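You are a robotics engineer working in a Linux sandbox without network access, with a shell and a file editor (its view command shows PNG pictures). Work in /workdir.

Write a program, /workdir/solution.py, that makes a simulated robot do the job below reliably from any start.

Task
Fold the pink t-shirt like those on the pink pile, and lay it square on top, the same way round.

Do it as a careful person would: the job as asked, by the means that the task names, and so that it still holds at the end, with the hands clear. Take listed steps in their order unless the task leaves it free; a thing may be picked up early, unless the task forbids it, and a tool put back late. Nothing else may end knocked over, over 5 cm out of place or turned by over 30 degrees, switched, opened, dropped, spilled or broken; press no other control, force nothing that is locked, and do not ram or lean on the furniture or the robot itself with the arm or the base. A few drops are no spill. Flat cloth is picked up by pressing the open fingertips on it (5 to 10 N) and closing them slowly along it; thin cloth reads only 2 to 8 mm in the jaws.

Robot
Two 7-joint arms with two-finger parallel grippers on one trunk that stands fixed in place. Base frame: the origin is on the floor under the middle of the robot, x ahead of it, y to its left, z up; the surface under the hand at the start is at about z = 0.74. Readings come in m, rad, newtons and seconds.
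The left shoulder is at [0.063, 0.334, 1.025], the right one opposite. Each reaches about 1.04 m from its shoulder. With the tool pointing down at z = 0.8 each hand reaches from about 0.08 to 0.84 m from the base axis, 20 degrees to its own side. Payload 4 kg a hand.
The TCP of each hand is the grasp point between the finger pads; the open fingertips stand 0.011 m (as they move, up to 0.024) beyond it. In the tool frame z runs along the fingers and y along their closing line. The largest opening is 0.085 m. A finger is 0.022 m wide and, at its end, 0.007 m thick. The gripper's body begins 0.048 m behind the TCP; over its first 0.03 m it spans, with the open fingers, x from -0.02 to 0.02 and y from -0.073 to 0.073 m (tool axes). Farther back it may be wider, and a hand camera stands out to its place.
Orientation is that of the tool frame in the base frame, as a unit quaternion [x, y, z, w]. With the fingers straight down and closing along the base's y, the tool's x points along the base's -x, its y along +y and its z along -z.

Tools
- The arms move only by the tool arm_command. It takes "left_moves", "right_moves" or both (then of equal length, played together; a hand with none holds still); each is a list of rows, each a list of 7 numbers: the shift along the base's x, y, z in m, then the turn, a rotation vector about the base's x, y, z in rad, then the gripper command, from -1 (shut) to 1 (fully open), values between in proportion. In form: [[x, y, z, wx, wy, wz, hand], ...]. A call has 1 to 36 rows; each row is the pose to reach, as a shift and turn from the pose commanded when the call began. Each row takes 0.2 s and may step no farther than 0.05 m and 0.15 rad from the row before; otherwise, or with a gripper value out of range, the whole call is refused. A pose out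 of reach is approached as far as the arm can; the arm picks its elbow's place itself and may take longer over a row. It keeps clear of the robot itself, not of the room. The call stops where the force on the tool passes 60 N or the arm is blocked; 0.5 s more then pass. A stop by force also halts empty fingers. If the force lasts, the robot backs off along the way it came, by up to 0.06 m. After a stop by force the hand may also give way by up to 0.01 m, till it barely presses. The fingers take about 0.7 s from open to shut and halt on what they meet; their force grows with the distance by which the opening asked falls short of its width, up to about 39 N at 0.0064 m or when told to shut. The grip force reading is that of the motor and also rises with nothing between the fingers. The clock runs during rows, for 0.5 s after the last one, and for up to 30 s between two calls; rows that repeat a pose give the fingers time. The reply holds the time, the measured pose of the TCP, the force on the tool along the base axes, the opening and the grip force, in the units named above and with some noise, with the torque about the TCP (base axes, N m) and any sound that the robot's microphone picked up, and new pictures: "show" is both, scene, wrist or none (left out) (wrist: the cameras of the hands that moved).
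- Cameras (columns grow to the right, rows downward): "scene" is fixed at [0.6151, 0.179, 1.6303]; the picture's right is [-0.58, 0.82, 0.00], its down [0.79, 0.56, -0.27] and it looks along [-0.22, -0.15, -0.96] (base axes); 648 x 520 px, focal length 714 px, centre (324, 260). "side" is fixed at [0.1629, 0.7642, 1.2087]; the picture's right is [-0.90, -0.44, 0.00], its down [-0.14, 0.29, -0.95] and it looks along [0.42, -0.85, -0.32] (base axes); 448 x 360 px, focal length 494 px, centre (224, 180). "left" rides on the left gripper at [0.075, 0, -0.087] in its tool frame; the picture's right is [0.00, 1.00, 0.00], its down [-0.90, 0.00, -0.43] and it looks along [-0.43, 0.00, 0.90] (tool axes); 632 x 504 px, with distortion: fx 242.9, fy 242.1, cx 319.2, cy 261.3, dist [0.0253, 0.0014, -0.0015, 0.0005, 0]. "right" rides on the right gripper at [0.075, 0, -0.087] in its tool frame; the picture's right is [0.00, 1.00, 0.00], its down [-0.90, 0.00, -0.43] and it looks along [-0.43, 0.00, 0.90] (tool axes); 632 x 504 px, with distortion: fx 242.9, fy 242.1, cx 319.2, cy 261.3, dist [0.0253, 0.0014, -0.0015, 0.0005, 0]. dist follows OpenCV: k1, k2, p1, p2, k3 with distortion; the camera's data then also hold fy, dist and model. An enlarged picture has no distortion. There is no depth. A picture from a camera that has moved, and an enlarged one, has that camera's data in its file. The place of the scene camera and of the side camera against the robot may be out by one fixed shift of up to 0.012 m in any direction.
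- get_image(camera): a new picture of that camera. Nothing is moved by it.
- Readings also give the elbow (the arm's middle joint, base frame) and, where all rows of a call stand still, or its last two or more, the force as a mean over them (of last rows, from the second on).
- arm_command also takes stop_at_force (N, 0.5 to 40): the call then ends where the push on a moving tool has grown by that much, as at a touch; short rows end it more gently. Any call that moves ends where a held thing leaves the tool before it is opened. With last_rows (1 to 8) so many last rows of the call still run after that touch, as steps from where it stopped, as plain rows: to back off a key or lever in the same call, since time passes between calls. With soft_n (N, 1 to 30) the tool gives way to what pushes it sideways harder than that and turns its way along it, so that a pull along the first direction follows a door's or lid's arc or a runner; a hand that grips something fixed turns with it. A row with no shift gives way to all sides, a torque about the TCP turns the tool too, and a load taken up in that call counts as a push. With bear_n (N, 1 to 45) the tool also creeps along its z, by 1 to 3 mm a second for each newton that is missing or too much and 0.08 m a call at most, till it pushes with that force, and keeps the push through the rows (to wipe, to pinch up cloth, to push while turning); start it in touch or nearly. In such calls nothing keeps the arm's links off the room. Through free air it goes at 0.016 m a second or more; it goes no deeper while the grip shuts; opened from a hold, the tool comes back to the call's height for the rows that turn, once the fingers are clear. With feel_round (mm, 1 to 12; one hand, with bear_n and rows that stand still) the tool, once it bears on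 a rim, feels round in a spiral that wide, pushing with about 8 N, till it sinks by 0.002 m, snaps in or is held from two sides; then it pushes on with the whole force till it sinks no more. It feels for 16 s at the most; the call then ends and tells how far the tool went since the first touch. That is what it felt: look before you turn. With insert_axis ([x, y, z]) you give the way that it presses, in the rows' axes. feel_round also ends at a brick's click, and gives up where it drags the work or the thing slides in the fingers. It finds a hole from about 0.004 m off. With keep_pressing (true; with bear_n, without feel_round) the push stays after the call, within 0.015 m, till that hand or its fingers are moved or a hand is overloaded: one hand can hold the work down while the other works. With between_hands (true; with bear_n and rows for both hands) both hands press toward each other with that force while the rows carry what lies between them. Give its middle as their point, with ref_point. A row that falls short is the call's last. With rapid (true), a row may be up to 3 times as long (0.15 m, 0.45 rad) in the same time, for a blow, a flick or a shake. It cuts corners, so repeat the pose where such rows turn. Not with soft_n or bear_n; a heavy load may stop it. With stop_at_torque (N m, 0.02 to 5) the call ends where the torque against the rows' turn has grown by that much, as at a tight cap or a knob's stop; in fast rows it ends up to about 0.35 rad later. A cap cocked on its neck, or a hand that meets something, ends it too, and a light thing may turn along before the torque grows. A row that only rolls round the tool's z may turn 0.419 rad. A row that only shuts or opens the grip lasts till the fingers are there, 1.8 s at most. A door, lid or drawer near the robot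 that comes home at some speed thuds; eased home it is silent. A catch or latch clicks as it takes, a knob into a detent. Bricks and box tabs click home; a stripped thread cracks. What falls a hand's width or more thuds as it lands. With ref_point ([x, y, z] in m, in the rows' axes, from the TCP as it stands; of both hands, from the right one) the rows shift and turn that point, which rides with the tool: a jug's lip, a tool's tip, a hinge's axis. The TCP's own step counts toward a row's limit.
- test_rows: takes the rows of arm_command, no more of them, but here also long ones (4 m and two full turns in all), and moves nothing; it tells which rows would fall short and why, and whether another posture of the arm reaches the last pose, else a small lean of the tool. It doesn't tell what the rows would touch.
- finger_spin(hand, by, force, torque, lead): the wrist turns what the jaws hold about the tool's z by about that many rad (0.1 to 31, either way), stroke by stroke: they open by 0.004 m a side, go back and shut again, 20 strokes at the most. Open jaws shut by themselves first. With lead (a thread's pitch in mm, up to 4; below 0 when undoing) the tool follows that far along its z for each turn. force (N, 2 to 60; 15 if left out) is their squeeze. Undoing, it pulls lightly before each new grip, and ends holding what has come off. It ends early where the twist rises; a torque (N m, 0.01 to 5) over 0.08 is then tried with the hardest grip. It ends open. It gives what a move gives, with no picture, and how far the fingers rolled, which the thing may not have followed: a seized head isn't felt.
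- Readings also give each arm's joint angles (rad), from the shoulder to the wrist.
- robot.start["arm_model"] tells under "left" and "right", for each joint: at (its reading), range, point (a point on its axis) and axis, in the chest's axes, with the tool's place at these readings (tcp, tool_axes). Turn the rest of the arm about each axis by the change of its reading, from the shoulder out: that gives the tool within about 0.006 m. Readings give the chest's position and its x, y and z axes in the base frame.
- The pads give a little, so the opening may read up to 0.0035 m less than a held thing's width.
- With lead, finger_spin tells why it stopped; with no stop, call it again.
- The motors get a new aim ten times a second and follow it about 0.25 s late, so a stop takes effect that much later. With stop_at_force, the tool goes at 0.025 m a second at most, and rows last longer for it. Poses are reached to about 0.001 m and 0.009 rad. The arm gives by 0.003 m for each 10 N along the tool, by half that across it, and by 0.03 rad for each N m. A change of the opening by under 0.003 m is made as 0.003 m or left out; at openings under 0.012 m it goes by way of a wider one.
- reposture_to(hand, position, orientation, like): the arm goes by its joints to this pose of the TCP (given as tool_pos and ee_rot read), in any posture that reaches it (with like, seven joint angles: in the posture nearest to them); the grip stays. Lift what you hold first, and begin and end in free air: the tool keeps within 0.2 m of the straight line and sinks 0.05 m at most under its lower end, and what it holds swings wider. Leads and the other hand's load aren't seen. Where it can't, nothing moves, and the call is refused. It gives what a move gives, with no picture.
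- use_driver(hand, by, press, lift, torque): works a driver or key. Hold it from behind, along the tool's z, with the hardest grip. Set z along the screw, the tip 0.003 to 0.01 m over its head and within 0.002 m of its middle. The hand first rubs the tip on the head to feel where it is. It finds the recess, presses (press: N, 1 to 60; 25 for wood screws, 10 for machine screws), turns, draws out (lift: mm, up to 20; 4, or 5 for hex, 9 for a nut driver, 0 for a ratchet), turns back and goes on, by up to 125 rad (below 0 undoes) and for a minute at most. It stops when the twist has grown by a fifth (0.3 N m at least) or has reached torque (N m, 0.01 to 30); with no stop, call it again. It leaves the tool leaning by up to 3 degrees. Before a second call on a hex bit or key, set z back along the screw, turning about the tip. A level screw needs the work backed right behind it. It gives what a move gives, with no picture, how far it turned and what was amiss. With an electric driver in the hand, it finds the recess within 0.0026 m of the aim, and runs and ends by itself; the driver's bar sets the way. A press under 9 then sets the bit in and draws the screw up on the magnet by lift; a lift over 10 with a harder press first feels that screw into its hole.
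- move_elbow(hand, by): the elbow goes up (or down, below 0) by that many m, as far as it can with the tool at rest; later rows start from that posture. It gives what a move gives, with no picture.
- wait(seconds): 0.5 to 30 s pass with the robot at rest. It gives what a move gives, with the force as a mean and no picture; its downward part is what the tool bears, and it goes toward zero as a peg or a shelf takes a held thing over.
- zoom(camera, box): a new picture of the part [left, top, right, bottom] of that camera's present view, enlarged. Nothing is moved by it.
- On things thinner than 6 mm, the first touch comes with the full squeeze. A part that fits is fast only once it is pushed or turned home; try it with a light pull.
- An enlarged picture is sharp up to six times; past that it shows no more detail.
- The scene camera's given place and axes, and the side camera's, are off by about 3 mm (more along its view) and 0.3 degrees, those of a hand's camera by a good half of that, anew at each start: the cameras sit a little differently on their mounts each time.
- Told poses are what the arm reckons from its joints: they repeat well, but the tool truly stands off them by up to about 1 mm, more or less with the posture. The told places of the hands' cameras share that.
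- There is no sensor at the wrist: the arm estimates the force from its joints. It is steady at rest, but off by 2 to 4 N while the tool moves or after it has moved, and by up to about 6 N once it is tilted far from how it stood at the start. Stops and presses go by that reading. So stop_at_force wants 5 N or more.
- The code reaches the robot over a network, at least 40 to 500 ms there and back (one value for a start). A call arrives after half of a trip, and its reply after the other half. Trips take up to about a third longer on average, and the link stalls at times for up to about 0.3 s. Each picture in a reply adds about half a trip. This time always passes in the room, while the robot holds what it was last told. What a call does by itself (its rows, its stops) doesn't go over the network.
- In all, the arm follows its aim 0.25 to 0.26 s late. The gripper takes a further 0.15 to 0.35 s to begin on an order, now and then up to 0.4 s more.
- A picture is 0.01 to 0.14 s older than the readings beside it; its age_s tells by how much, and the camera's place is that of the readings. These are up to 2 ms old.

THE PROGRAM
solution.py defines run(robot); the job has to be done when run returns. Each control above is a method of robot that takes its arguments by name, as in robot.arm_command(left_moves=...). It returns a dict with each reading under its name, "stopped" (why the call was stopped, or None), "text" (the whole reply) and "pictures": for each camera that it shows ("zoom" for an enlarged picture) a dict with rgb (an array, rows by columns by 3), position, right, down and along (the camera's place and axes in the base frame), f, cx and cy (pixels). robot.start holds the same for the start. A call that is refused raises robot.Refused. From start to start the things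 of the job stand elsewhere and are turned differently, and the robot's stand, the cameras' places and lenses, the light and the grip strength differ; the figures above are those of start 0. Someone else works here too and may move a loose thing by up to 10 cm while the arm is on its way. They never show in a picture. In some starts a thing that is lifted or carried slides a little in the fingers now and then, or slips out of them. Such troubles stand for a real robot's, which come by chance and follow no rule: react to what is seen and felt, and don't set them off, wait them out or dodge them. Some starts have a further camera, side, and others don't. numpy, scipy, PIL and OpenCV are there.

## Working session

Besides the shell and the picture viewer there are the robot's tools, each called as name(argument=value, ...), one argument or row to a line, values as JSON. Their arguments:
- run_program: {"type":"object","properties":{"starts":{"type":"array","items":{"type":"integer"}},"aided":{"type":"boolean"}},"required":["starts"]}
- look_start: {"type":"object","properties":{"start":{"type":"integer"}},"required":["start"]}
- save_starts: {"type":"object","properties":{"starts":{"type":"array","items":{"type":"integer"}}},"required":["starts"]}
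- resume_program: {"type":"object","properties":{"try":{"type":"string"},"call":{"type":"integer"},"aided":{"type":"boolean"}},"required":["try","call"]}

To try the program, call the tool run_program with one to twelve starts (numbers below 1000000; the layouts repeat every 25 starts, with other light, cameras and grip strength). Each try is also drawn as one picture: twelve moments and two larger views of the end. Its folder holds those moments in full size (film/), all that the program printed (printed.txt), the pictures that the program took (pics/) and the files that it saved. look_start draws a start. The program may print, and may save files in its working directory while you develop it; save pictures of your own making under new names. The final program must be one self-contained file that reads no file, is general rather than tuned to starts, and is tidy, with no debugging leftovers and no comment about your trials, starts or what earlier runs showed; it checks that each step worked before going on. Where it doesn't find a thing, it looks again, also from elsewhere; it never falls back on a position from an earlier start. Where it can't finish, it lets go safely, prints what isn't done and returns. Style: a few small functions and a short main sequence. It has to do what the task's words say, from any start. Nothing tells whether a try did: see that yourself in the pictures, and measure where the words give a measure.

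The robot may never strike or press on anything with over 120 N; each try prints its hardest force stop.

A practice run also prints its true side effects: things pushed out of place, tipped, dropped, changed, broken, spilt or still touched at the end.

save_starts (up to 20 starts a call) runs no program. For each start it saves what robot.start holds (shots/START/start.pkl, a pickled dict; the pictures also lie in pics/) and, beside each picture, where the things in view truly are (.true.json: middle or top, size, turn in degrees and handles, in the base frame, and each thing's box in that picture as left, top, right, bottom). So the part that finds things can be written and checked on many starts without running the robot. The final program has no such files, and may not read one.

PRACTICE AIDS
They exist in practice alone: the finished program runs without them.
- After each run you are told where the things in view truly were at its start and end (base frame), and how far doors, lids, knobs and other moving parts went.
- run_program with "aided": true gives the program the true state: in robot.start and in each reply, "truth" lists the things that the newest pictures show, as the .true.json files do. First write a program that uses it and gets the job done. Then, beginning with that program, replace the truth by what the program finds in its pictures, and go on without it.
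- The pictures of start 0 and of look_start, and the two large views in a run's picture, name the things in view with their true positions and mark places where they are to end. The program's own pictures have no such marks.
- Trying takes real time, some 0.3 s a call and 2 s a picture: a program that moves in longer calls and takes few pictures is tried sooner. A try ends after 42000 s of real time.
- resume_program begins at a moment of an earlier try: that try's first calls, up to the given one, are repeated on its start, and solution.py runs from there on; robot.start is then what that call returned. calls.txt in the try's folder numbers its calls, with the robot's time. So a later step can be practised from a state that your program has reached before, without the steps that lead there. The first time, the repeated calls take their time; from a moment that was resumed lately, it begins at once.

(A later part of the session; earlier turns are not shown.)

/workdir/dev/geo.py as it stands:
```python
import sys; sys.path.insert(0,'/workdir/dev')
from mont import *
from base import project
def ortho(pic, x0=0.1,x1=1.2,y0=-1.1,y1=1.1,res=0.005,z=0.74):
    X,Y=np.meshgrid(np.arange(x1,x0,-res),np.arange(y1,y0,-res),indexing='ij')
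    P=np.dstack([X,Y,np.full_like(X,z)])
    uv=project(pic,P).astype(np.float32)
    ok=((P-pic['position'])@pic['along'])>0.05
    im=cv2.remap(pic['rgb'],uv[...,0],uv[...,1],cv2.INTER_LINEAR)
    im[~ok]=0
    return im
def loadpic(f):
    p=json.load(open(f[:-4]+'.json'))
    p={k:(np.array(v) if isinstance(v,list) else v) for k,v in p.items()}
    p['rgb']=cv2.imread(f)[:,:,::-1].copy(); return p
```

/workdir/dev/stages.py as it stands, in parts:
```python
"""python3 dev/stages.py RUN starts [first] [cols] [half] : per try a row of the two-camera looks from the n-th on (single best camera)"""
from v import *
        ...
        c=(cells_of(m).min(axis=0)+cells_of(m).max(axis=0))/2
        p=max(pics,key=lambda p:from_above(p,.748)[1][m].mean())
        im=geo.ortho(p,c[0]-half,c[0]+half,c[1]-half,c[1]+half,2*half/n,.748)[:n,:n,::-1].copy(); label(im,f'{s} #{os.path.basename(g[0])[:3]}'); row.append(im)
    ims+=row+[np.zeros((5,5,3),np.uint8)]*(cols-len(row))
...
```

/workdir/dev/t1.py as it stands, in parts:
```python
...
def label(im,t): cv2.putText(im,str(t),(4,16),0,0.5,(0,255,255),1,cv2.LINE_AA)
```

View /workdir/tmp/a.png

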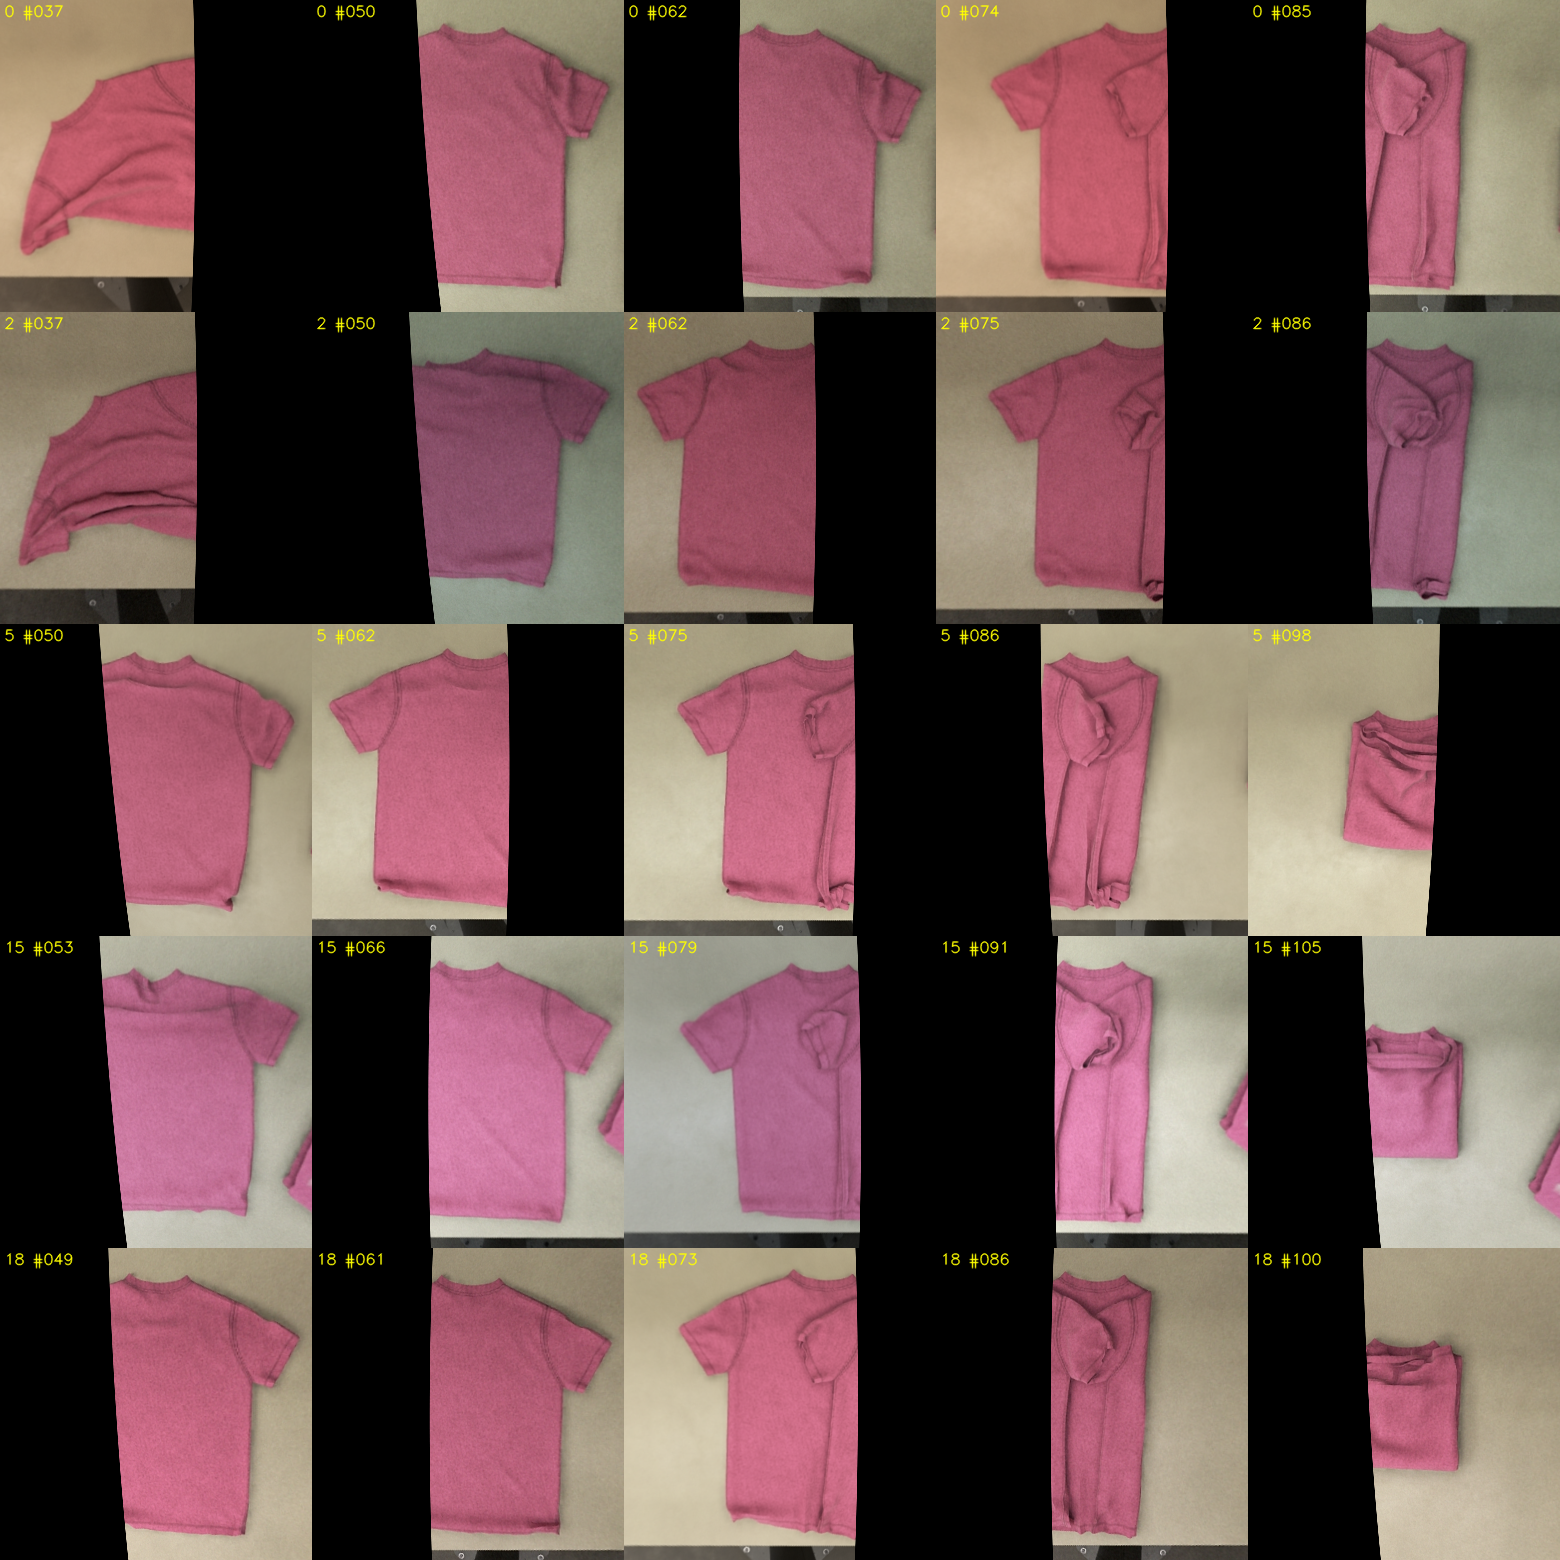

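```bash
cd /workdir && python3 - <<'EOF'
p='dev/stages.py'; s=open(p).read()
a=s.index("        p=max(pics"); b=s.index("; label(im")
s=s[:a]+"""        O=[geo.ortho(p,c[0]-half,c[0]+half,c[1]-half,c[1]+half,2*half/n,.748)[:n,:n,::-1].astype(float) for p in pics[:2]]
        ok=[ndimage.binary_erosion(o.sum(axis=2)>0,iterations=2,border_value=1) for o in O]; both=ok[0]&ok[1]
        if both.any(): O[1]*=np.median(O[0][both],axis=0)/np.median(O[1][both],axis=0)
        use=ok[0]&((np.indices((n,n))[1]<n/2)|~ok[1]); im=np.where(use[...,None],O[0],O[1]).clip(0,255).astype(np.uint8)"""+s[b:]
open(p,'w').write(s)
EOF
python3 dev/stages.py 010 0,5,18,4,6,16 1 3 0.18 'side -1' ; python3 - <<'EOF'
import cv2,numpy as np
im=cv2.imread('/workdir/tmp/a.png'); h=400
rows=[im[k*h:(k+1)*h,400:1200] for k in range(6)]
cv2.imwrite('/workdir/tmp/a.png',np.vstack([np.hstack([rows[k],rows[k+3]]) for k in range(3)]))
EOF
for s in 0 5 18; do echo == $s; grep '^#' runs/010_start$s/log.txt | grep -v get_image | tac | grep -B4 -A1 -m1 'bear_n' | tac | sed -e 's/ e\[[^]]*\]//g' | cut -c1-190; done
```

```text
== 0
#92 t=178.1 real=1835 rows=3 | l:[0.6691, -0.0803, 0.7732] F[0.3, -0.6, 2.1] w0.0405 q7 -0.326 | r:[0.5146, -0.0251, 0.7706] F[-1.2, 0.5, 7.2] w0.0407 q7 -2.039 
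#93 t=179.9 real=1864 rows=6 bear_n | l:[0.6759, -0.0636, 0.7735] F[-0.2, -1.4, 6.6] w0.0076 q7 -0.295 | r:[0.5214, -0.0079, 0.7722] F[-1.5, -1.7, 9.3] w0.006 q7 -2.0 
#94 t=187.7 real=2003 rows=34 | l:[0.6939, -0.2098, 1.0394] F[1.2, 0.3, 0.2] w0.0064 q7 -2.011 | r:[0.6832, -0.3718, 1.0443] F[-1.4, 2.9, 1.2] w0.0048 q7 1.304 
#95 t=192.2 real=2084 rows=18 | l:[0.4609, -0.1928, 0.8205] F[1.6, -0.4, 5.8] w0.0069 q7 -2.459 | r:[0.4423, -0.3429, 0.8197] F[1.9, 3.4, 5.0] w0.0048 q7 1.646 
#96 t=194.5 real=2128 rows=1 | l:[0.4607, -0.1932, 0.8216] F[0.4, 0.6, 0.0] w0.0357 q7 -2.456 | r:[0.4427, -0.3426, 0.8204] F[-0.8, 1.4, 0.0] w0.0347 q7 1.641 
#97 t=195.6 real=2141 rows=2 | l:[0.46, -0.1919, 0.8974] F[0.7, 0.6, 0.2] w0.0357 q7 -2.459 | r:[0.4417, -0.3429, 0.8972] F[-0.7, 0.8, -0.4] w0.0347 q7 1.798 
== 5
#92 t=172.1 real=1715 rows=3 | l:[0.8439, 0.122, 0.7714] F[2.1, -0.1, 6.9] w0.0408 q7 -1.019 | r:[0.7149, 0.0175, 0.7699] F[1.8, 0.9, 6.7] w0.0408 q7 2.454 
#93 t=173.8 real=1762 rows=6 bear_n | l:[0.8381, 0.1378, 0.7729] F[3.3, -3.7, 9.1] w0.0057 q7 -1.038 | r:[0.7056, 0.0333, 0.7704] F[4.0, -0.7, 8.7] w0.006 q7 2.468 
#94 t=181.2 real=1909 rows=29 | l:[0.827, -0.0609, 1.0351] F[1.7, -6.5, -0.3] w0.0048 q7 -1.143 | r:[0.7724, -0.2385, 1.0412] F[2.5, 8.5, 1.8] w0.0057 q7 1.354  NOTE left hand out of reach, 
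#95 t=185.2 real=1986 rows=16 | l:[0.5932, -0.1259, 0.8231] F[1.6, -3.0, 1.3] w0.0045 q7 -2.112 | r:[0.5505, -0.2953, 0.8227] F[3.6, 3.5, 1.6] w0.0051 q7 2.51 
#96 t=186.6 real=2014 rows=1 | l:[0.5931, -0.1228, 0.8212] F[1.0, -0.2, 0.1] w0.0351 q7 -2.108 | r:[0.5504, -0.2959, 0.8212] F[0.2, 0.8, 0.0] w0.0351 q7 2.501 
#97 t=187.6 real=2030 rows=2 | l:[0.5924, -0.1147, 0.9002] F[0.2, 0.2, 0.6] w0.0351 q7 -2.115 | r:[0.5514, -0.2917, 0.9019] F[-1.1, 0.1, -0.4] w0.0351 q7 2.414 
== 18
#104 t=197.1 real=1864 rows=2 | l:[0.6834, -0.1748, 0.7832] F[-3.6, -0.9, 12.8] w0.0412 q7 -0.503 
#105 t=198.8 real=1902 rows=6 bear_n | l:[0.6874, -0.1513, 0.7793] F[-2.3, -0.1, 5.4] w0.0036 q7 -0.485 
#106 t=207.3 real=2048 rows=33 | l:[0.8909, -0.2443, 1.0143] F[-2.7, -1.6, 0.5] w0.0028 q7 -0.726 | r:[0.8597, -0.4091, 1.0319] F[-1.0, 1.3, -1.7] w0.0056 q7 -1.581 
#107 t=212.2 real=2132 rows=20 | l:[0.6721, -0.2006, 0.8165] F[0.4, -0.8, 2.3] w0.0028 q7 -2.466 | r:[0.6354, -0.3514, 0.819] F[0.5, 1.1, 3.6] w0.0056 q7 -0.199 
#108 t=214.5 real=2169 rows=1 | l:[0.6709, -0.2001, 0.8151] F[0.3, 1.6, 1.3] w0.0347 q7 -2.457 | r:[0.6357, -0.3511, 0.8206] F[-1.0, 1.1, -2.3] w0.0356 q7 -0.197 
#109 t=216.4 real=2180 rows=2 | l:[0.6557, -0.1973, 0.892] F[-0.5, 0.9, 1.1] w0.0347 q7 -2.445 | r:[0.6182, -0.3475, 0.8911] F[-1.3, 0.7, -0.6] w0.0356 q7 -0.304 
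```

View /workdir/tmp/a.png

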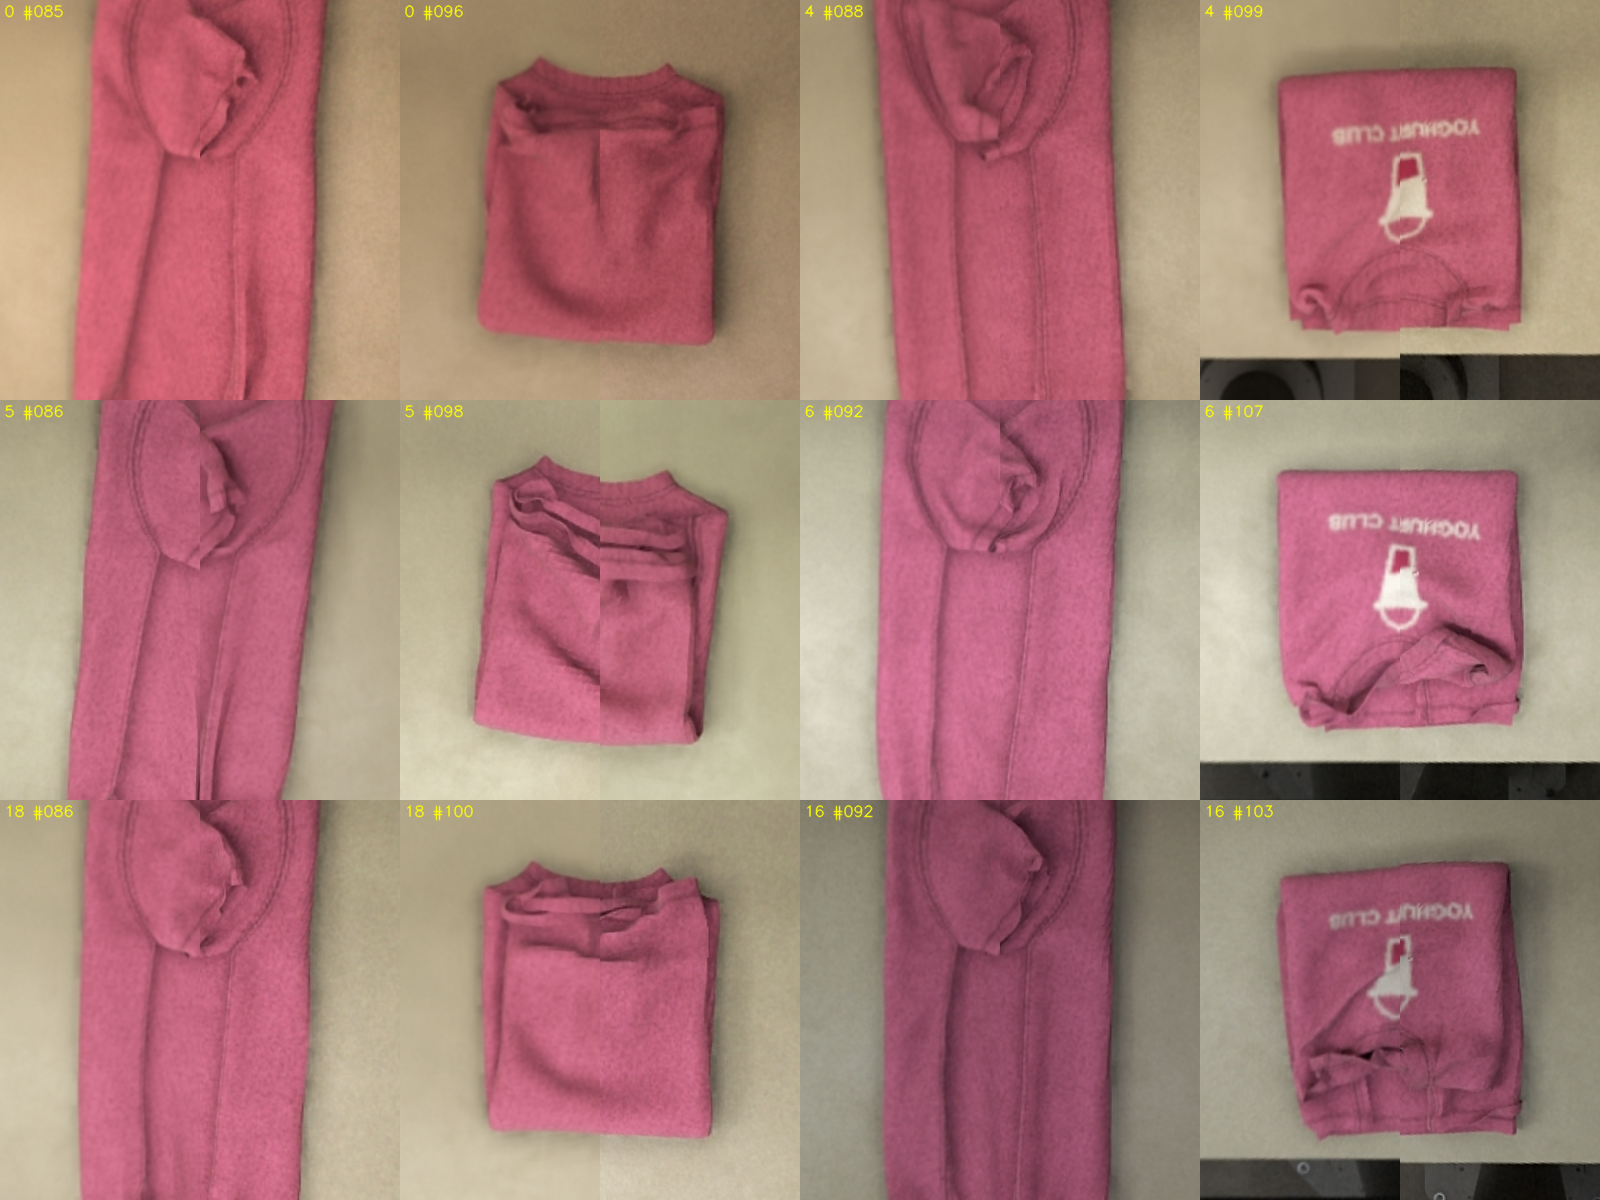

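```bash
cd /workdir && ls dev runs | head -120 && wc -l dev/p_*.py
```

```text
dev:
base.py
build.sh
e1.py
e2.py
e3.py
end.py
fing.py
geo.py
ids.txt
last.py
look.py
mk.sh
mock.py
mont.py
old_motion_008.py
old_task_007.py
old_task_008.py
old_task_009.py
p_debug.py
p_head.py
p_motion.py
p_task.py
p_var.py
p_vision.py
seq.py
stages.py
t1.py
t2.py
t3.py
t4.py
t5.py
t6.py
t7.py
truth.py
v.py

runs:
003_start0
004_start0
004_start1
004_start2
005_start0
005_start1
005_start15
005_start16
005_start2
005_start22
005_start24
005_start25
005_start26
005_start6
005_start8
005_start9
006_start0
006_start1
006_start10
006_start15
006_start19
006_start2
006_start21
006_start24
006_start3
006_start4
006_start5
006_start8
007_start0
007_start1
007_start10
007_start15
007_start19
007_start2
007_start21
007_start24
007_start3
007_start4
007_start5
007_start8
008_start0
008_start1
008_start15
008_start16
008_start2
008_start21
008_start24
008_start3
008_start5
008_start6
008_start8
008_start9
009_start0
009_start1
009_start10
009_start12
009_start15
009_start16
009_start2
009_start21
009_start24
009_start4
009_start5
009_start6
010_start0
010_start1
010_start10
010_start12
010_start15
010_start16
010_start18
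010_start2
010_start21
010_start4
010_start5
010_start6
   32 dev/p_debug.py
   72 dev/p_head.py
  226 dev/p_motion.py
  459 dev/p_task.py
    7 dev/p_var.py
  211 dev/p_vision.py
 1007 total
```

```bash
cd /workdir && cat dev/p_head.py dev/p_vision.py
```

```text
"""Shake out the pink t-shirt, fold it like those on the pile and lay it on top."""
import cv2
import numpy as np
from scipy import ndimage, optimize
from scipy.spatial.transform import Rotation

HANDS = ('left', 'right')
OTHER = {'left': 'right', 'right': 'left'}
SIDE = {'left': 1.0, 'right': -1.0}
SHOULDER = {h: np.array([0.063, 0.334 * SIDE[h], 1.025]) for h in HANDS}
UPPER_ARM, FOREARM, WRIST_TO_TCP = 0.421, 0.315, 0.31
OPEN, PINCH = 0.085, 0.04
TABLE = 0.74
UP = np.array([0.0, 0.0, 1.0])

# The top view's grid in the base frame.
CELL, ORIGIN, GRID = 0.002, np.array([0.1, -1.1]), (520, 1050)

# Half of the t-shirt's outline: across from its middle, and up from its collar.
PATTERN = np.array([(0, -0.019), (0.03, -0.014), (0.0575, 0), (0.067, -0.01), (0.15, -0.047), (0.21, -0.088),
                    (0.269, -0.136), (0.209, -0.2245), (0.168, -0.205), (0.165, -0.475), (0, -0.475)])
FOLDED = np.array([0.205, 0.232])


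class Setback(Exception):
    """A step did not work out; the job goes on from a fresh look."""


def unit(v):
    return np.asarray(v, float) / (np.linalg.norm(v) + 1e-12)


def heading(a):
    return np.array([np.cos(a), np.sin(a)])


def angle(v):
    return np.arctan2(v[1], v[0])


def wrap(a, period=2 * np.pi):
    return (a + period / 2) % period - period / 2


def placed(frame, points):
    """Points given across and along a frame (x, y, heading), in the base frame."""
    along = heading(frame[2])
    return frame[:2] + np.asarray(points, float) @ np.array([[along[1], -along[0]], along])


def within(frame, points):
    along = heading(frame[2])
    return (np.asarray(points, float) - frame[:2]) @ np.array([[along[1], -along[0]], along]).T


def both_halves(half):
    return np.vstack([half[::-1] * [-1, 1], half])


def spaced(corners, step):
    """Points along a chain of straight lines, and the normals to their left."""
    points, normals = [], []
    for a, b in zip(corners[:-1], corners[1:]):
        count = int(round(np.linalg.norm(b - a) / step))
        points += [a + (b - a) * (k + 0.5) / count for k in range(count)]
        normals += [heading(angle(b - a) + np.pi / 2)] * count
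    return np.array(points), np.array(normals)


def rectangle(size):
    return np.array([(-1, 1), (1, 1), (1, -1), (-1, -1), (-1, 1)]) * size / 2


# ---------------------------------------------------------------- seeing

def to_cell(points):
    return (np.asarray(points) - ORIGIN) / CELL


def cells_of(mask):
    return np.argwhere(mask) * CELL + ORIGIN


def lookup(field, points):
    return ndimage.map_coordinates(field, np.moveaxis(to_cell(points), -1, 0), order=1, mode='nearest')


def polygon(corners):
    mask = np.zeros(GRID, np.uint8)
    return cv2.fillPoly(mask, [np.round(to_cell(corners)[:, ::-1] * 8).astype(np.int32)], 1, shift=3) > 0


def depth_in(mask):
    """Distance to the mask's edge, positive inside."""
    inside, outside = (cv2.distanceTransform(m.astype(np.uint8), cv2.DIST_L2, 5) for m in (mask, ~mask))
    return np.where(mask, inside - 0.5, 0.5 - outside).clip(-500, 500) * CELL


def largest(mask):
    labels, count = ndimage.label(mask)
    return labels == 1 + np.argmax(np.bincount(labels.ravel())[1:]) if count else mask


def contour(mask):
    chains, _ = cv2.findContours(mask.astype(np.uint8), cv2.RETR_EXTERNAL, cv2.CHAIN_APPROX_NONE)
    return max(chains, key=len)[:, 0, ::-1] * CELL + ORIGIN


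def area(mask):
    return mask.sum() * CELL ** 2


def from_above(picture, z):
    """A hand camera's picture laid on the plane at height z, and how well it shows each cell."""
    axes = np.array([picture['right'], picture['down'], picture['along']], np.float32)
    cells = np.moveaxis(np.indices(GRID), 0, -1) * CELL + ORIGIN
    rays = (np.dstack([cells, np.full(GRID, z)]) - picture['position']).astype(np.float32)
    x, y, depth = np.moveaxis(rays @ axes.T, -1, 0)
    x, y = (np.clip(v / np.maximum(depth, 1e-3), -3, 3) for v in (x, y))
    k1, k2, p1, p2, k3 = picture.get('dist', np.zeros(5))
    r2 = x * x + y * y
    radial = 1 + r2 * (k1 + r2 * (k2 + r2 * k3))
    column = picture['cx'] + picture['f'] * (x * radial + 2 * p1 * x * y + p2 * (r2 + 2 * x * x))
    row = picture['cy'] + picture.get('fy', picture['f']) * (y * radial + p1 * (r2 + 2 * y * y) + 2 * p2 * x * y)
    clear_of_fingers = y < 0.13
    seen = (depth > 0.05) & (column > 2) & (column < picture['rgb'].shape[1] - 3) & (row > 2) & clear_of_fingers
    rgb = cv2.remap(picture['rgb'].astype(np.float32), column.astype(np.float32), row.astype(np.float32),
                    cv2.INTER_LINEAR)
    return cv2.GaussianBlur(rgb, (0, 0), 0.7), seen * np.abs(rays[..., 2]) / np.linalg.norm(rays, axis=2)


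def pinkness(rgb):
    return (rgb[..., 0] + rgb[..., 2] - 2 * rgb[..., 1]) / (rgb.sum(axis=-1) + 30)


def hidden_by(pile, eye, z):
    """The cells at height z that the pile (x, y, heading, top) covers for an eye."""
    base = placed(pile, rectangle(FOLDED + 0.04))
    top = eye[:2] + (base - eye[:2]) * (eye[2] - z) / (eye[2] - pile[3])
    return polygon(cv2.convexHull(np.vstack([base, top]).astype(np.float32))[:, 0])


class View:
    """Where pink cloth lies, pieced together from pictures."""

    def __init__(self, pictures, z=TABLE + 0.005, pile=None):
        best, self.pink = np.zeros(GRID), np.zeros(GRID, bool)
        for picture in pictures:
            rgb, quality = from_above(picture, z)
            if pile is not None:
                quality[hidden_by(pile, picture['position'], z)] = 0
            self.pink = np.where(quality > best, pinkness(rgb) > 0.115, self.pink)
            best = np.maximum(best, quality)
        self.seen = best > 0
        self.cloth = ndimage.binary_opening(ndimage.binary_fill_holes(self.pink))
        self.printed = self.cloth & ~self.pink


def find_table(pictures):
    """The convex patch of table colour around the pink things."""
    found = np.zeros(GRID, bool)
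    for picture in pictures:
        rgb, quality = from_above(picture, TABLE)
        away = -depth_in(ndimage.binary_opening((pinkness(rgb) > 0.115) & (quality > 0), iterations=4))
        around = (away > 0.02) & (away < 0.05) & (quality > 0)
        if around.any():
            ratio = rgb / np.median(rgb[around], axis=0)
            smooth = ndimage.gaussian_gradient_magnitude(np.log(rgb.sum(axis=2) + 10), 2) < 0.02
            alike = (ratio.min(axis=2) > 0.6) & (np.ptp(ratio, axis=2) < 0.16) & smooth & (quality > 0)
            labels, _ = ndimage.label(ndimage.binary_opening(alike, iterations=3))
            votes = np.bincount(labels[around], minlength=2)[1:]
            found |= ndimage.binary_dilation(labels == 1 + np.argmax(votes), iterations=3)
    if not found.any():
        raise Setback('the table is not in sight')
    return polygon(cv2.convexHull(cells_of(found).astype(np.float32))[:, 0])


def misfit(depth, points, normals):
    """How far each point of an outline lies from a cloth's edge that faces the same way."""
    return np.max([np.abs(lookup(depth, points + normals * by) + by) for by in (-0.008, 0.008)], axis=0)


def fit_outline(mask, corners, tolerance=0.015, spill=0.0):
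    """The frame that lays an outline best on the mask's edge, and its cost; spill weighs cloth outside of it."""
    depth = depth_in(mask)
    points, normals = spaced(corners, 0.008)
    edge = np.vstack([chain[::4, 0, ::-1] for chain in cv2.findContours(
        mask.astype(np.uint8), cv2.RETR_EXTERNAL, cv2.CHAIN_APPROX_NONE)[0]]) * CELL + ORIGIN
    middle = ORIGIN + np.array(GRID) * CELL / 2
    outside = np.clip(-depth_in(polygon(middle + corners)) - 0.01, 0, 0.04)

    def cost(frames, every=1):
        frames = np.atleast_2d(frames)
        turns = np.array([[np.sin(frames[:, 2]), -np.cos(frames[:, 2])], heading(frames[:, 2])])
        spots, faces = (np.einsum('pi,ijf->fpj', v[::every], turns) for v in (points, normals))
        own = np.einsum('fpj,ijf->fpi', edge[::every] - frames[:, None, :2], turns)
        return (np.minimum(misfit(depth, spots + frames[:, None, :2], faces), tolerance).mean(axis=1)
                + spill * lookup(outside, middle + own).mean(axis=1))

    facing = angle([-lookup(slope, edge) for slope in np.gradient(ndimage.gaussian_filter(depth, 4))])
    frames = np.array([(*(spot - placed(np.array([0, 0, turn]), point)), turn)
                       for spot, face in zip(edge, facing) for point, normal in zip(points[::7], normals[::7])
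                       for turn in face - angle(normal) + np.pi / 2 + np.array([-0.1, 0.1])])
    fits = [optimize.minimize(lambda f: cost(f)[0], frame, method='Nelder-Mead', options={
        'initial_simplex': frame + np.vstack([np.zeros(3), np.diag([0.005, 0.005, 0.05])]), 'xatol': 3e-4})
        for frame in frames[np.argsort(cost(frames, 3))[:16]]]
    best = min(fits, key=lambda fit: fit.fun)
    return np.array([*best.x[:2], wrap(best.x[2])]), best.fun


def box_around(mask):
    """The frame and size of the least rectangle around a mask."""
    middle, size, turn = cv2.minAreaRect(cells_of(mask).astype(np.float32))
    return np.array([*middle, np.radians(turn + 90)]), np.array(size) + CELL


def find_folded(view):
    """The frame and size of a folded t-shirt, headed for its collar: the print lies away from that."""
    if area(view.cloth) < 0.03:
        raise Setback('no folded t-shirt is in sight')
    frame, error = fit_outline(view.cloth, rectangle(np.full(2, FOLDED.mean())), 0.02)
    core = (depth_in(view.cloth) > 0.07) & polygon(placed(frame, rectangle(FOLDED - 0.08)))
    mask = view.cloth & (depth_in(core) > -0.078)
    if error > 0.014 or area(view.printed & mask) < 4e-4:
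        raise Setback('no folded t-shirt is in sight')
    frame, size = box_around(mask)
    quarters = np.round(wrap(angle(frame[:2] - cells_of(view.printed & mask).mean(axis=0)) - frame[2]) / (np.pi / 2))
    return np.array([*frame[:2], wrap(frame[2] + quarters * np.pi / 2)]), size[::-1] if quarters % 2 else size


def height_of_print(pictures, frame):
    """The height at which two pictures agree on the print inside a frame."""
    patch = polygon(placed(frame, rectangle(FOLDED - 0.05)))
    low, high = TABLE, TABLE + 0.1
    for _ in range(2):
        heights = np.linspace(low, high, 9)
        scores = [np.corrcoef([pinkness(from_above(p, z)[0][patch]) for p in pictures])[0, 1] for z in heights]
        z = heights[np.argmax(scores)]
        low, high = z - 0.01, z + 0.01
    return z


def protrusions(mask):
    """Tips that stand out of a heap, with their headings; those set off by notches, as a sleeve is, come first."""
    beyond = -depth_in(depth_in(mask) > min(0.035, 0.8 * depth_in(mask).max())) - 0.035
    notches = (depth_in(depth_in(mask) > -0.04) > 0.042) & ~mask
    labels, count = ndimage.label(mask & (beyond > 0.004))
    found = []
    for part in (labels == label for label in range(1, count + 1)):
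        if area(part) > 1e-4:
            cells, out = cells_of(part), beyond[part]
            tip, root = cells[out > out.max() - 0.006].mean(axis=0), cells[out < out.min() + 0.004].mean(axis=0)
            found.append((area(part) * (area(notches & (depth_in(part) > -0.03)) + 2e-5), tip, angle(tip - root)))
    return [(tip, way) for _, tip, way in sorted(found, key=lambda f: -f[0])]


def farthest(mask, near, way, radius):
    """The point of the mask's edge, within a radius of a place, that lies farthest along a direction."""
    edge = contour(mask)
    edge = edge[np.linalg.norm(edge - near, axis=1) < radius]
    if not len(edge):
        raise Setback('a corner of the t-shirt is not where it belongs')
    return edge[np.argmax(edge @ way)]


def edge_near(mask, point, way):
    """Where the mask's edge crosses the line through a point, going along a direction."""
    steps = np.arange(-0.05, 0.05, 0.001)
    inside = lookup(mask.astype(float), point + steps[:, None] * way) > 0.5
    if not inside.any():
        raise Setback('an edge of the t-shirt is not where it belongs')
    return point + steps[inside].max() * way


def shows_front(view, frame):
    return area(view.printed & polygon(placed(frame, rectangle(np.array([0.16, 0.13])) + (0, -0.14)))) > 4e-4



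def matches(mask, frame, corners):
    """The share of a stretch of the outline that lies on the mask's edge."""
    points, normals = spaced(corners, 0.004)
    return np.mean(misfit(depth_in(mask), placed(frame, points), placed(frame, normals) - frame[:2]) < 0.015)
```

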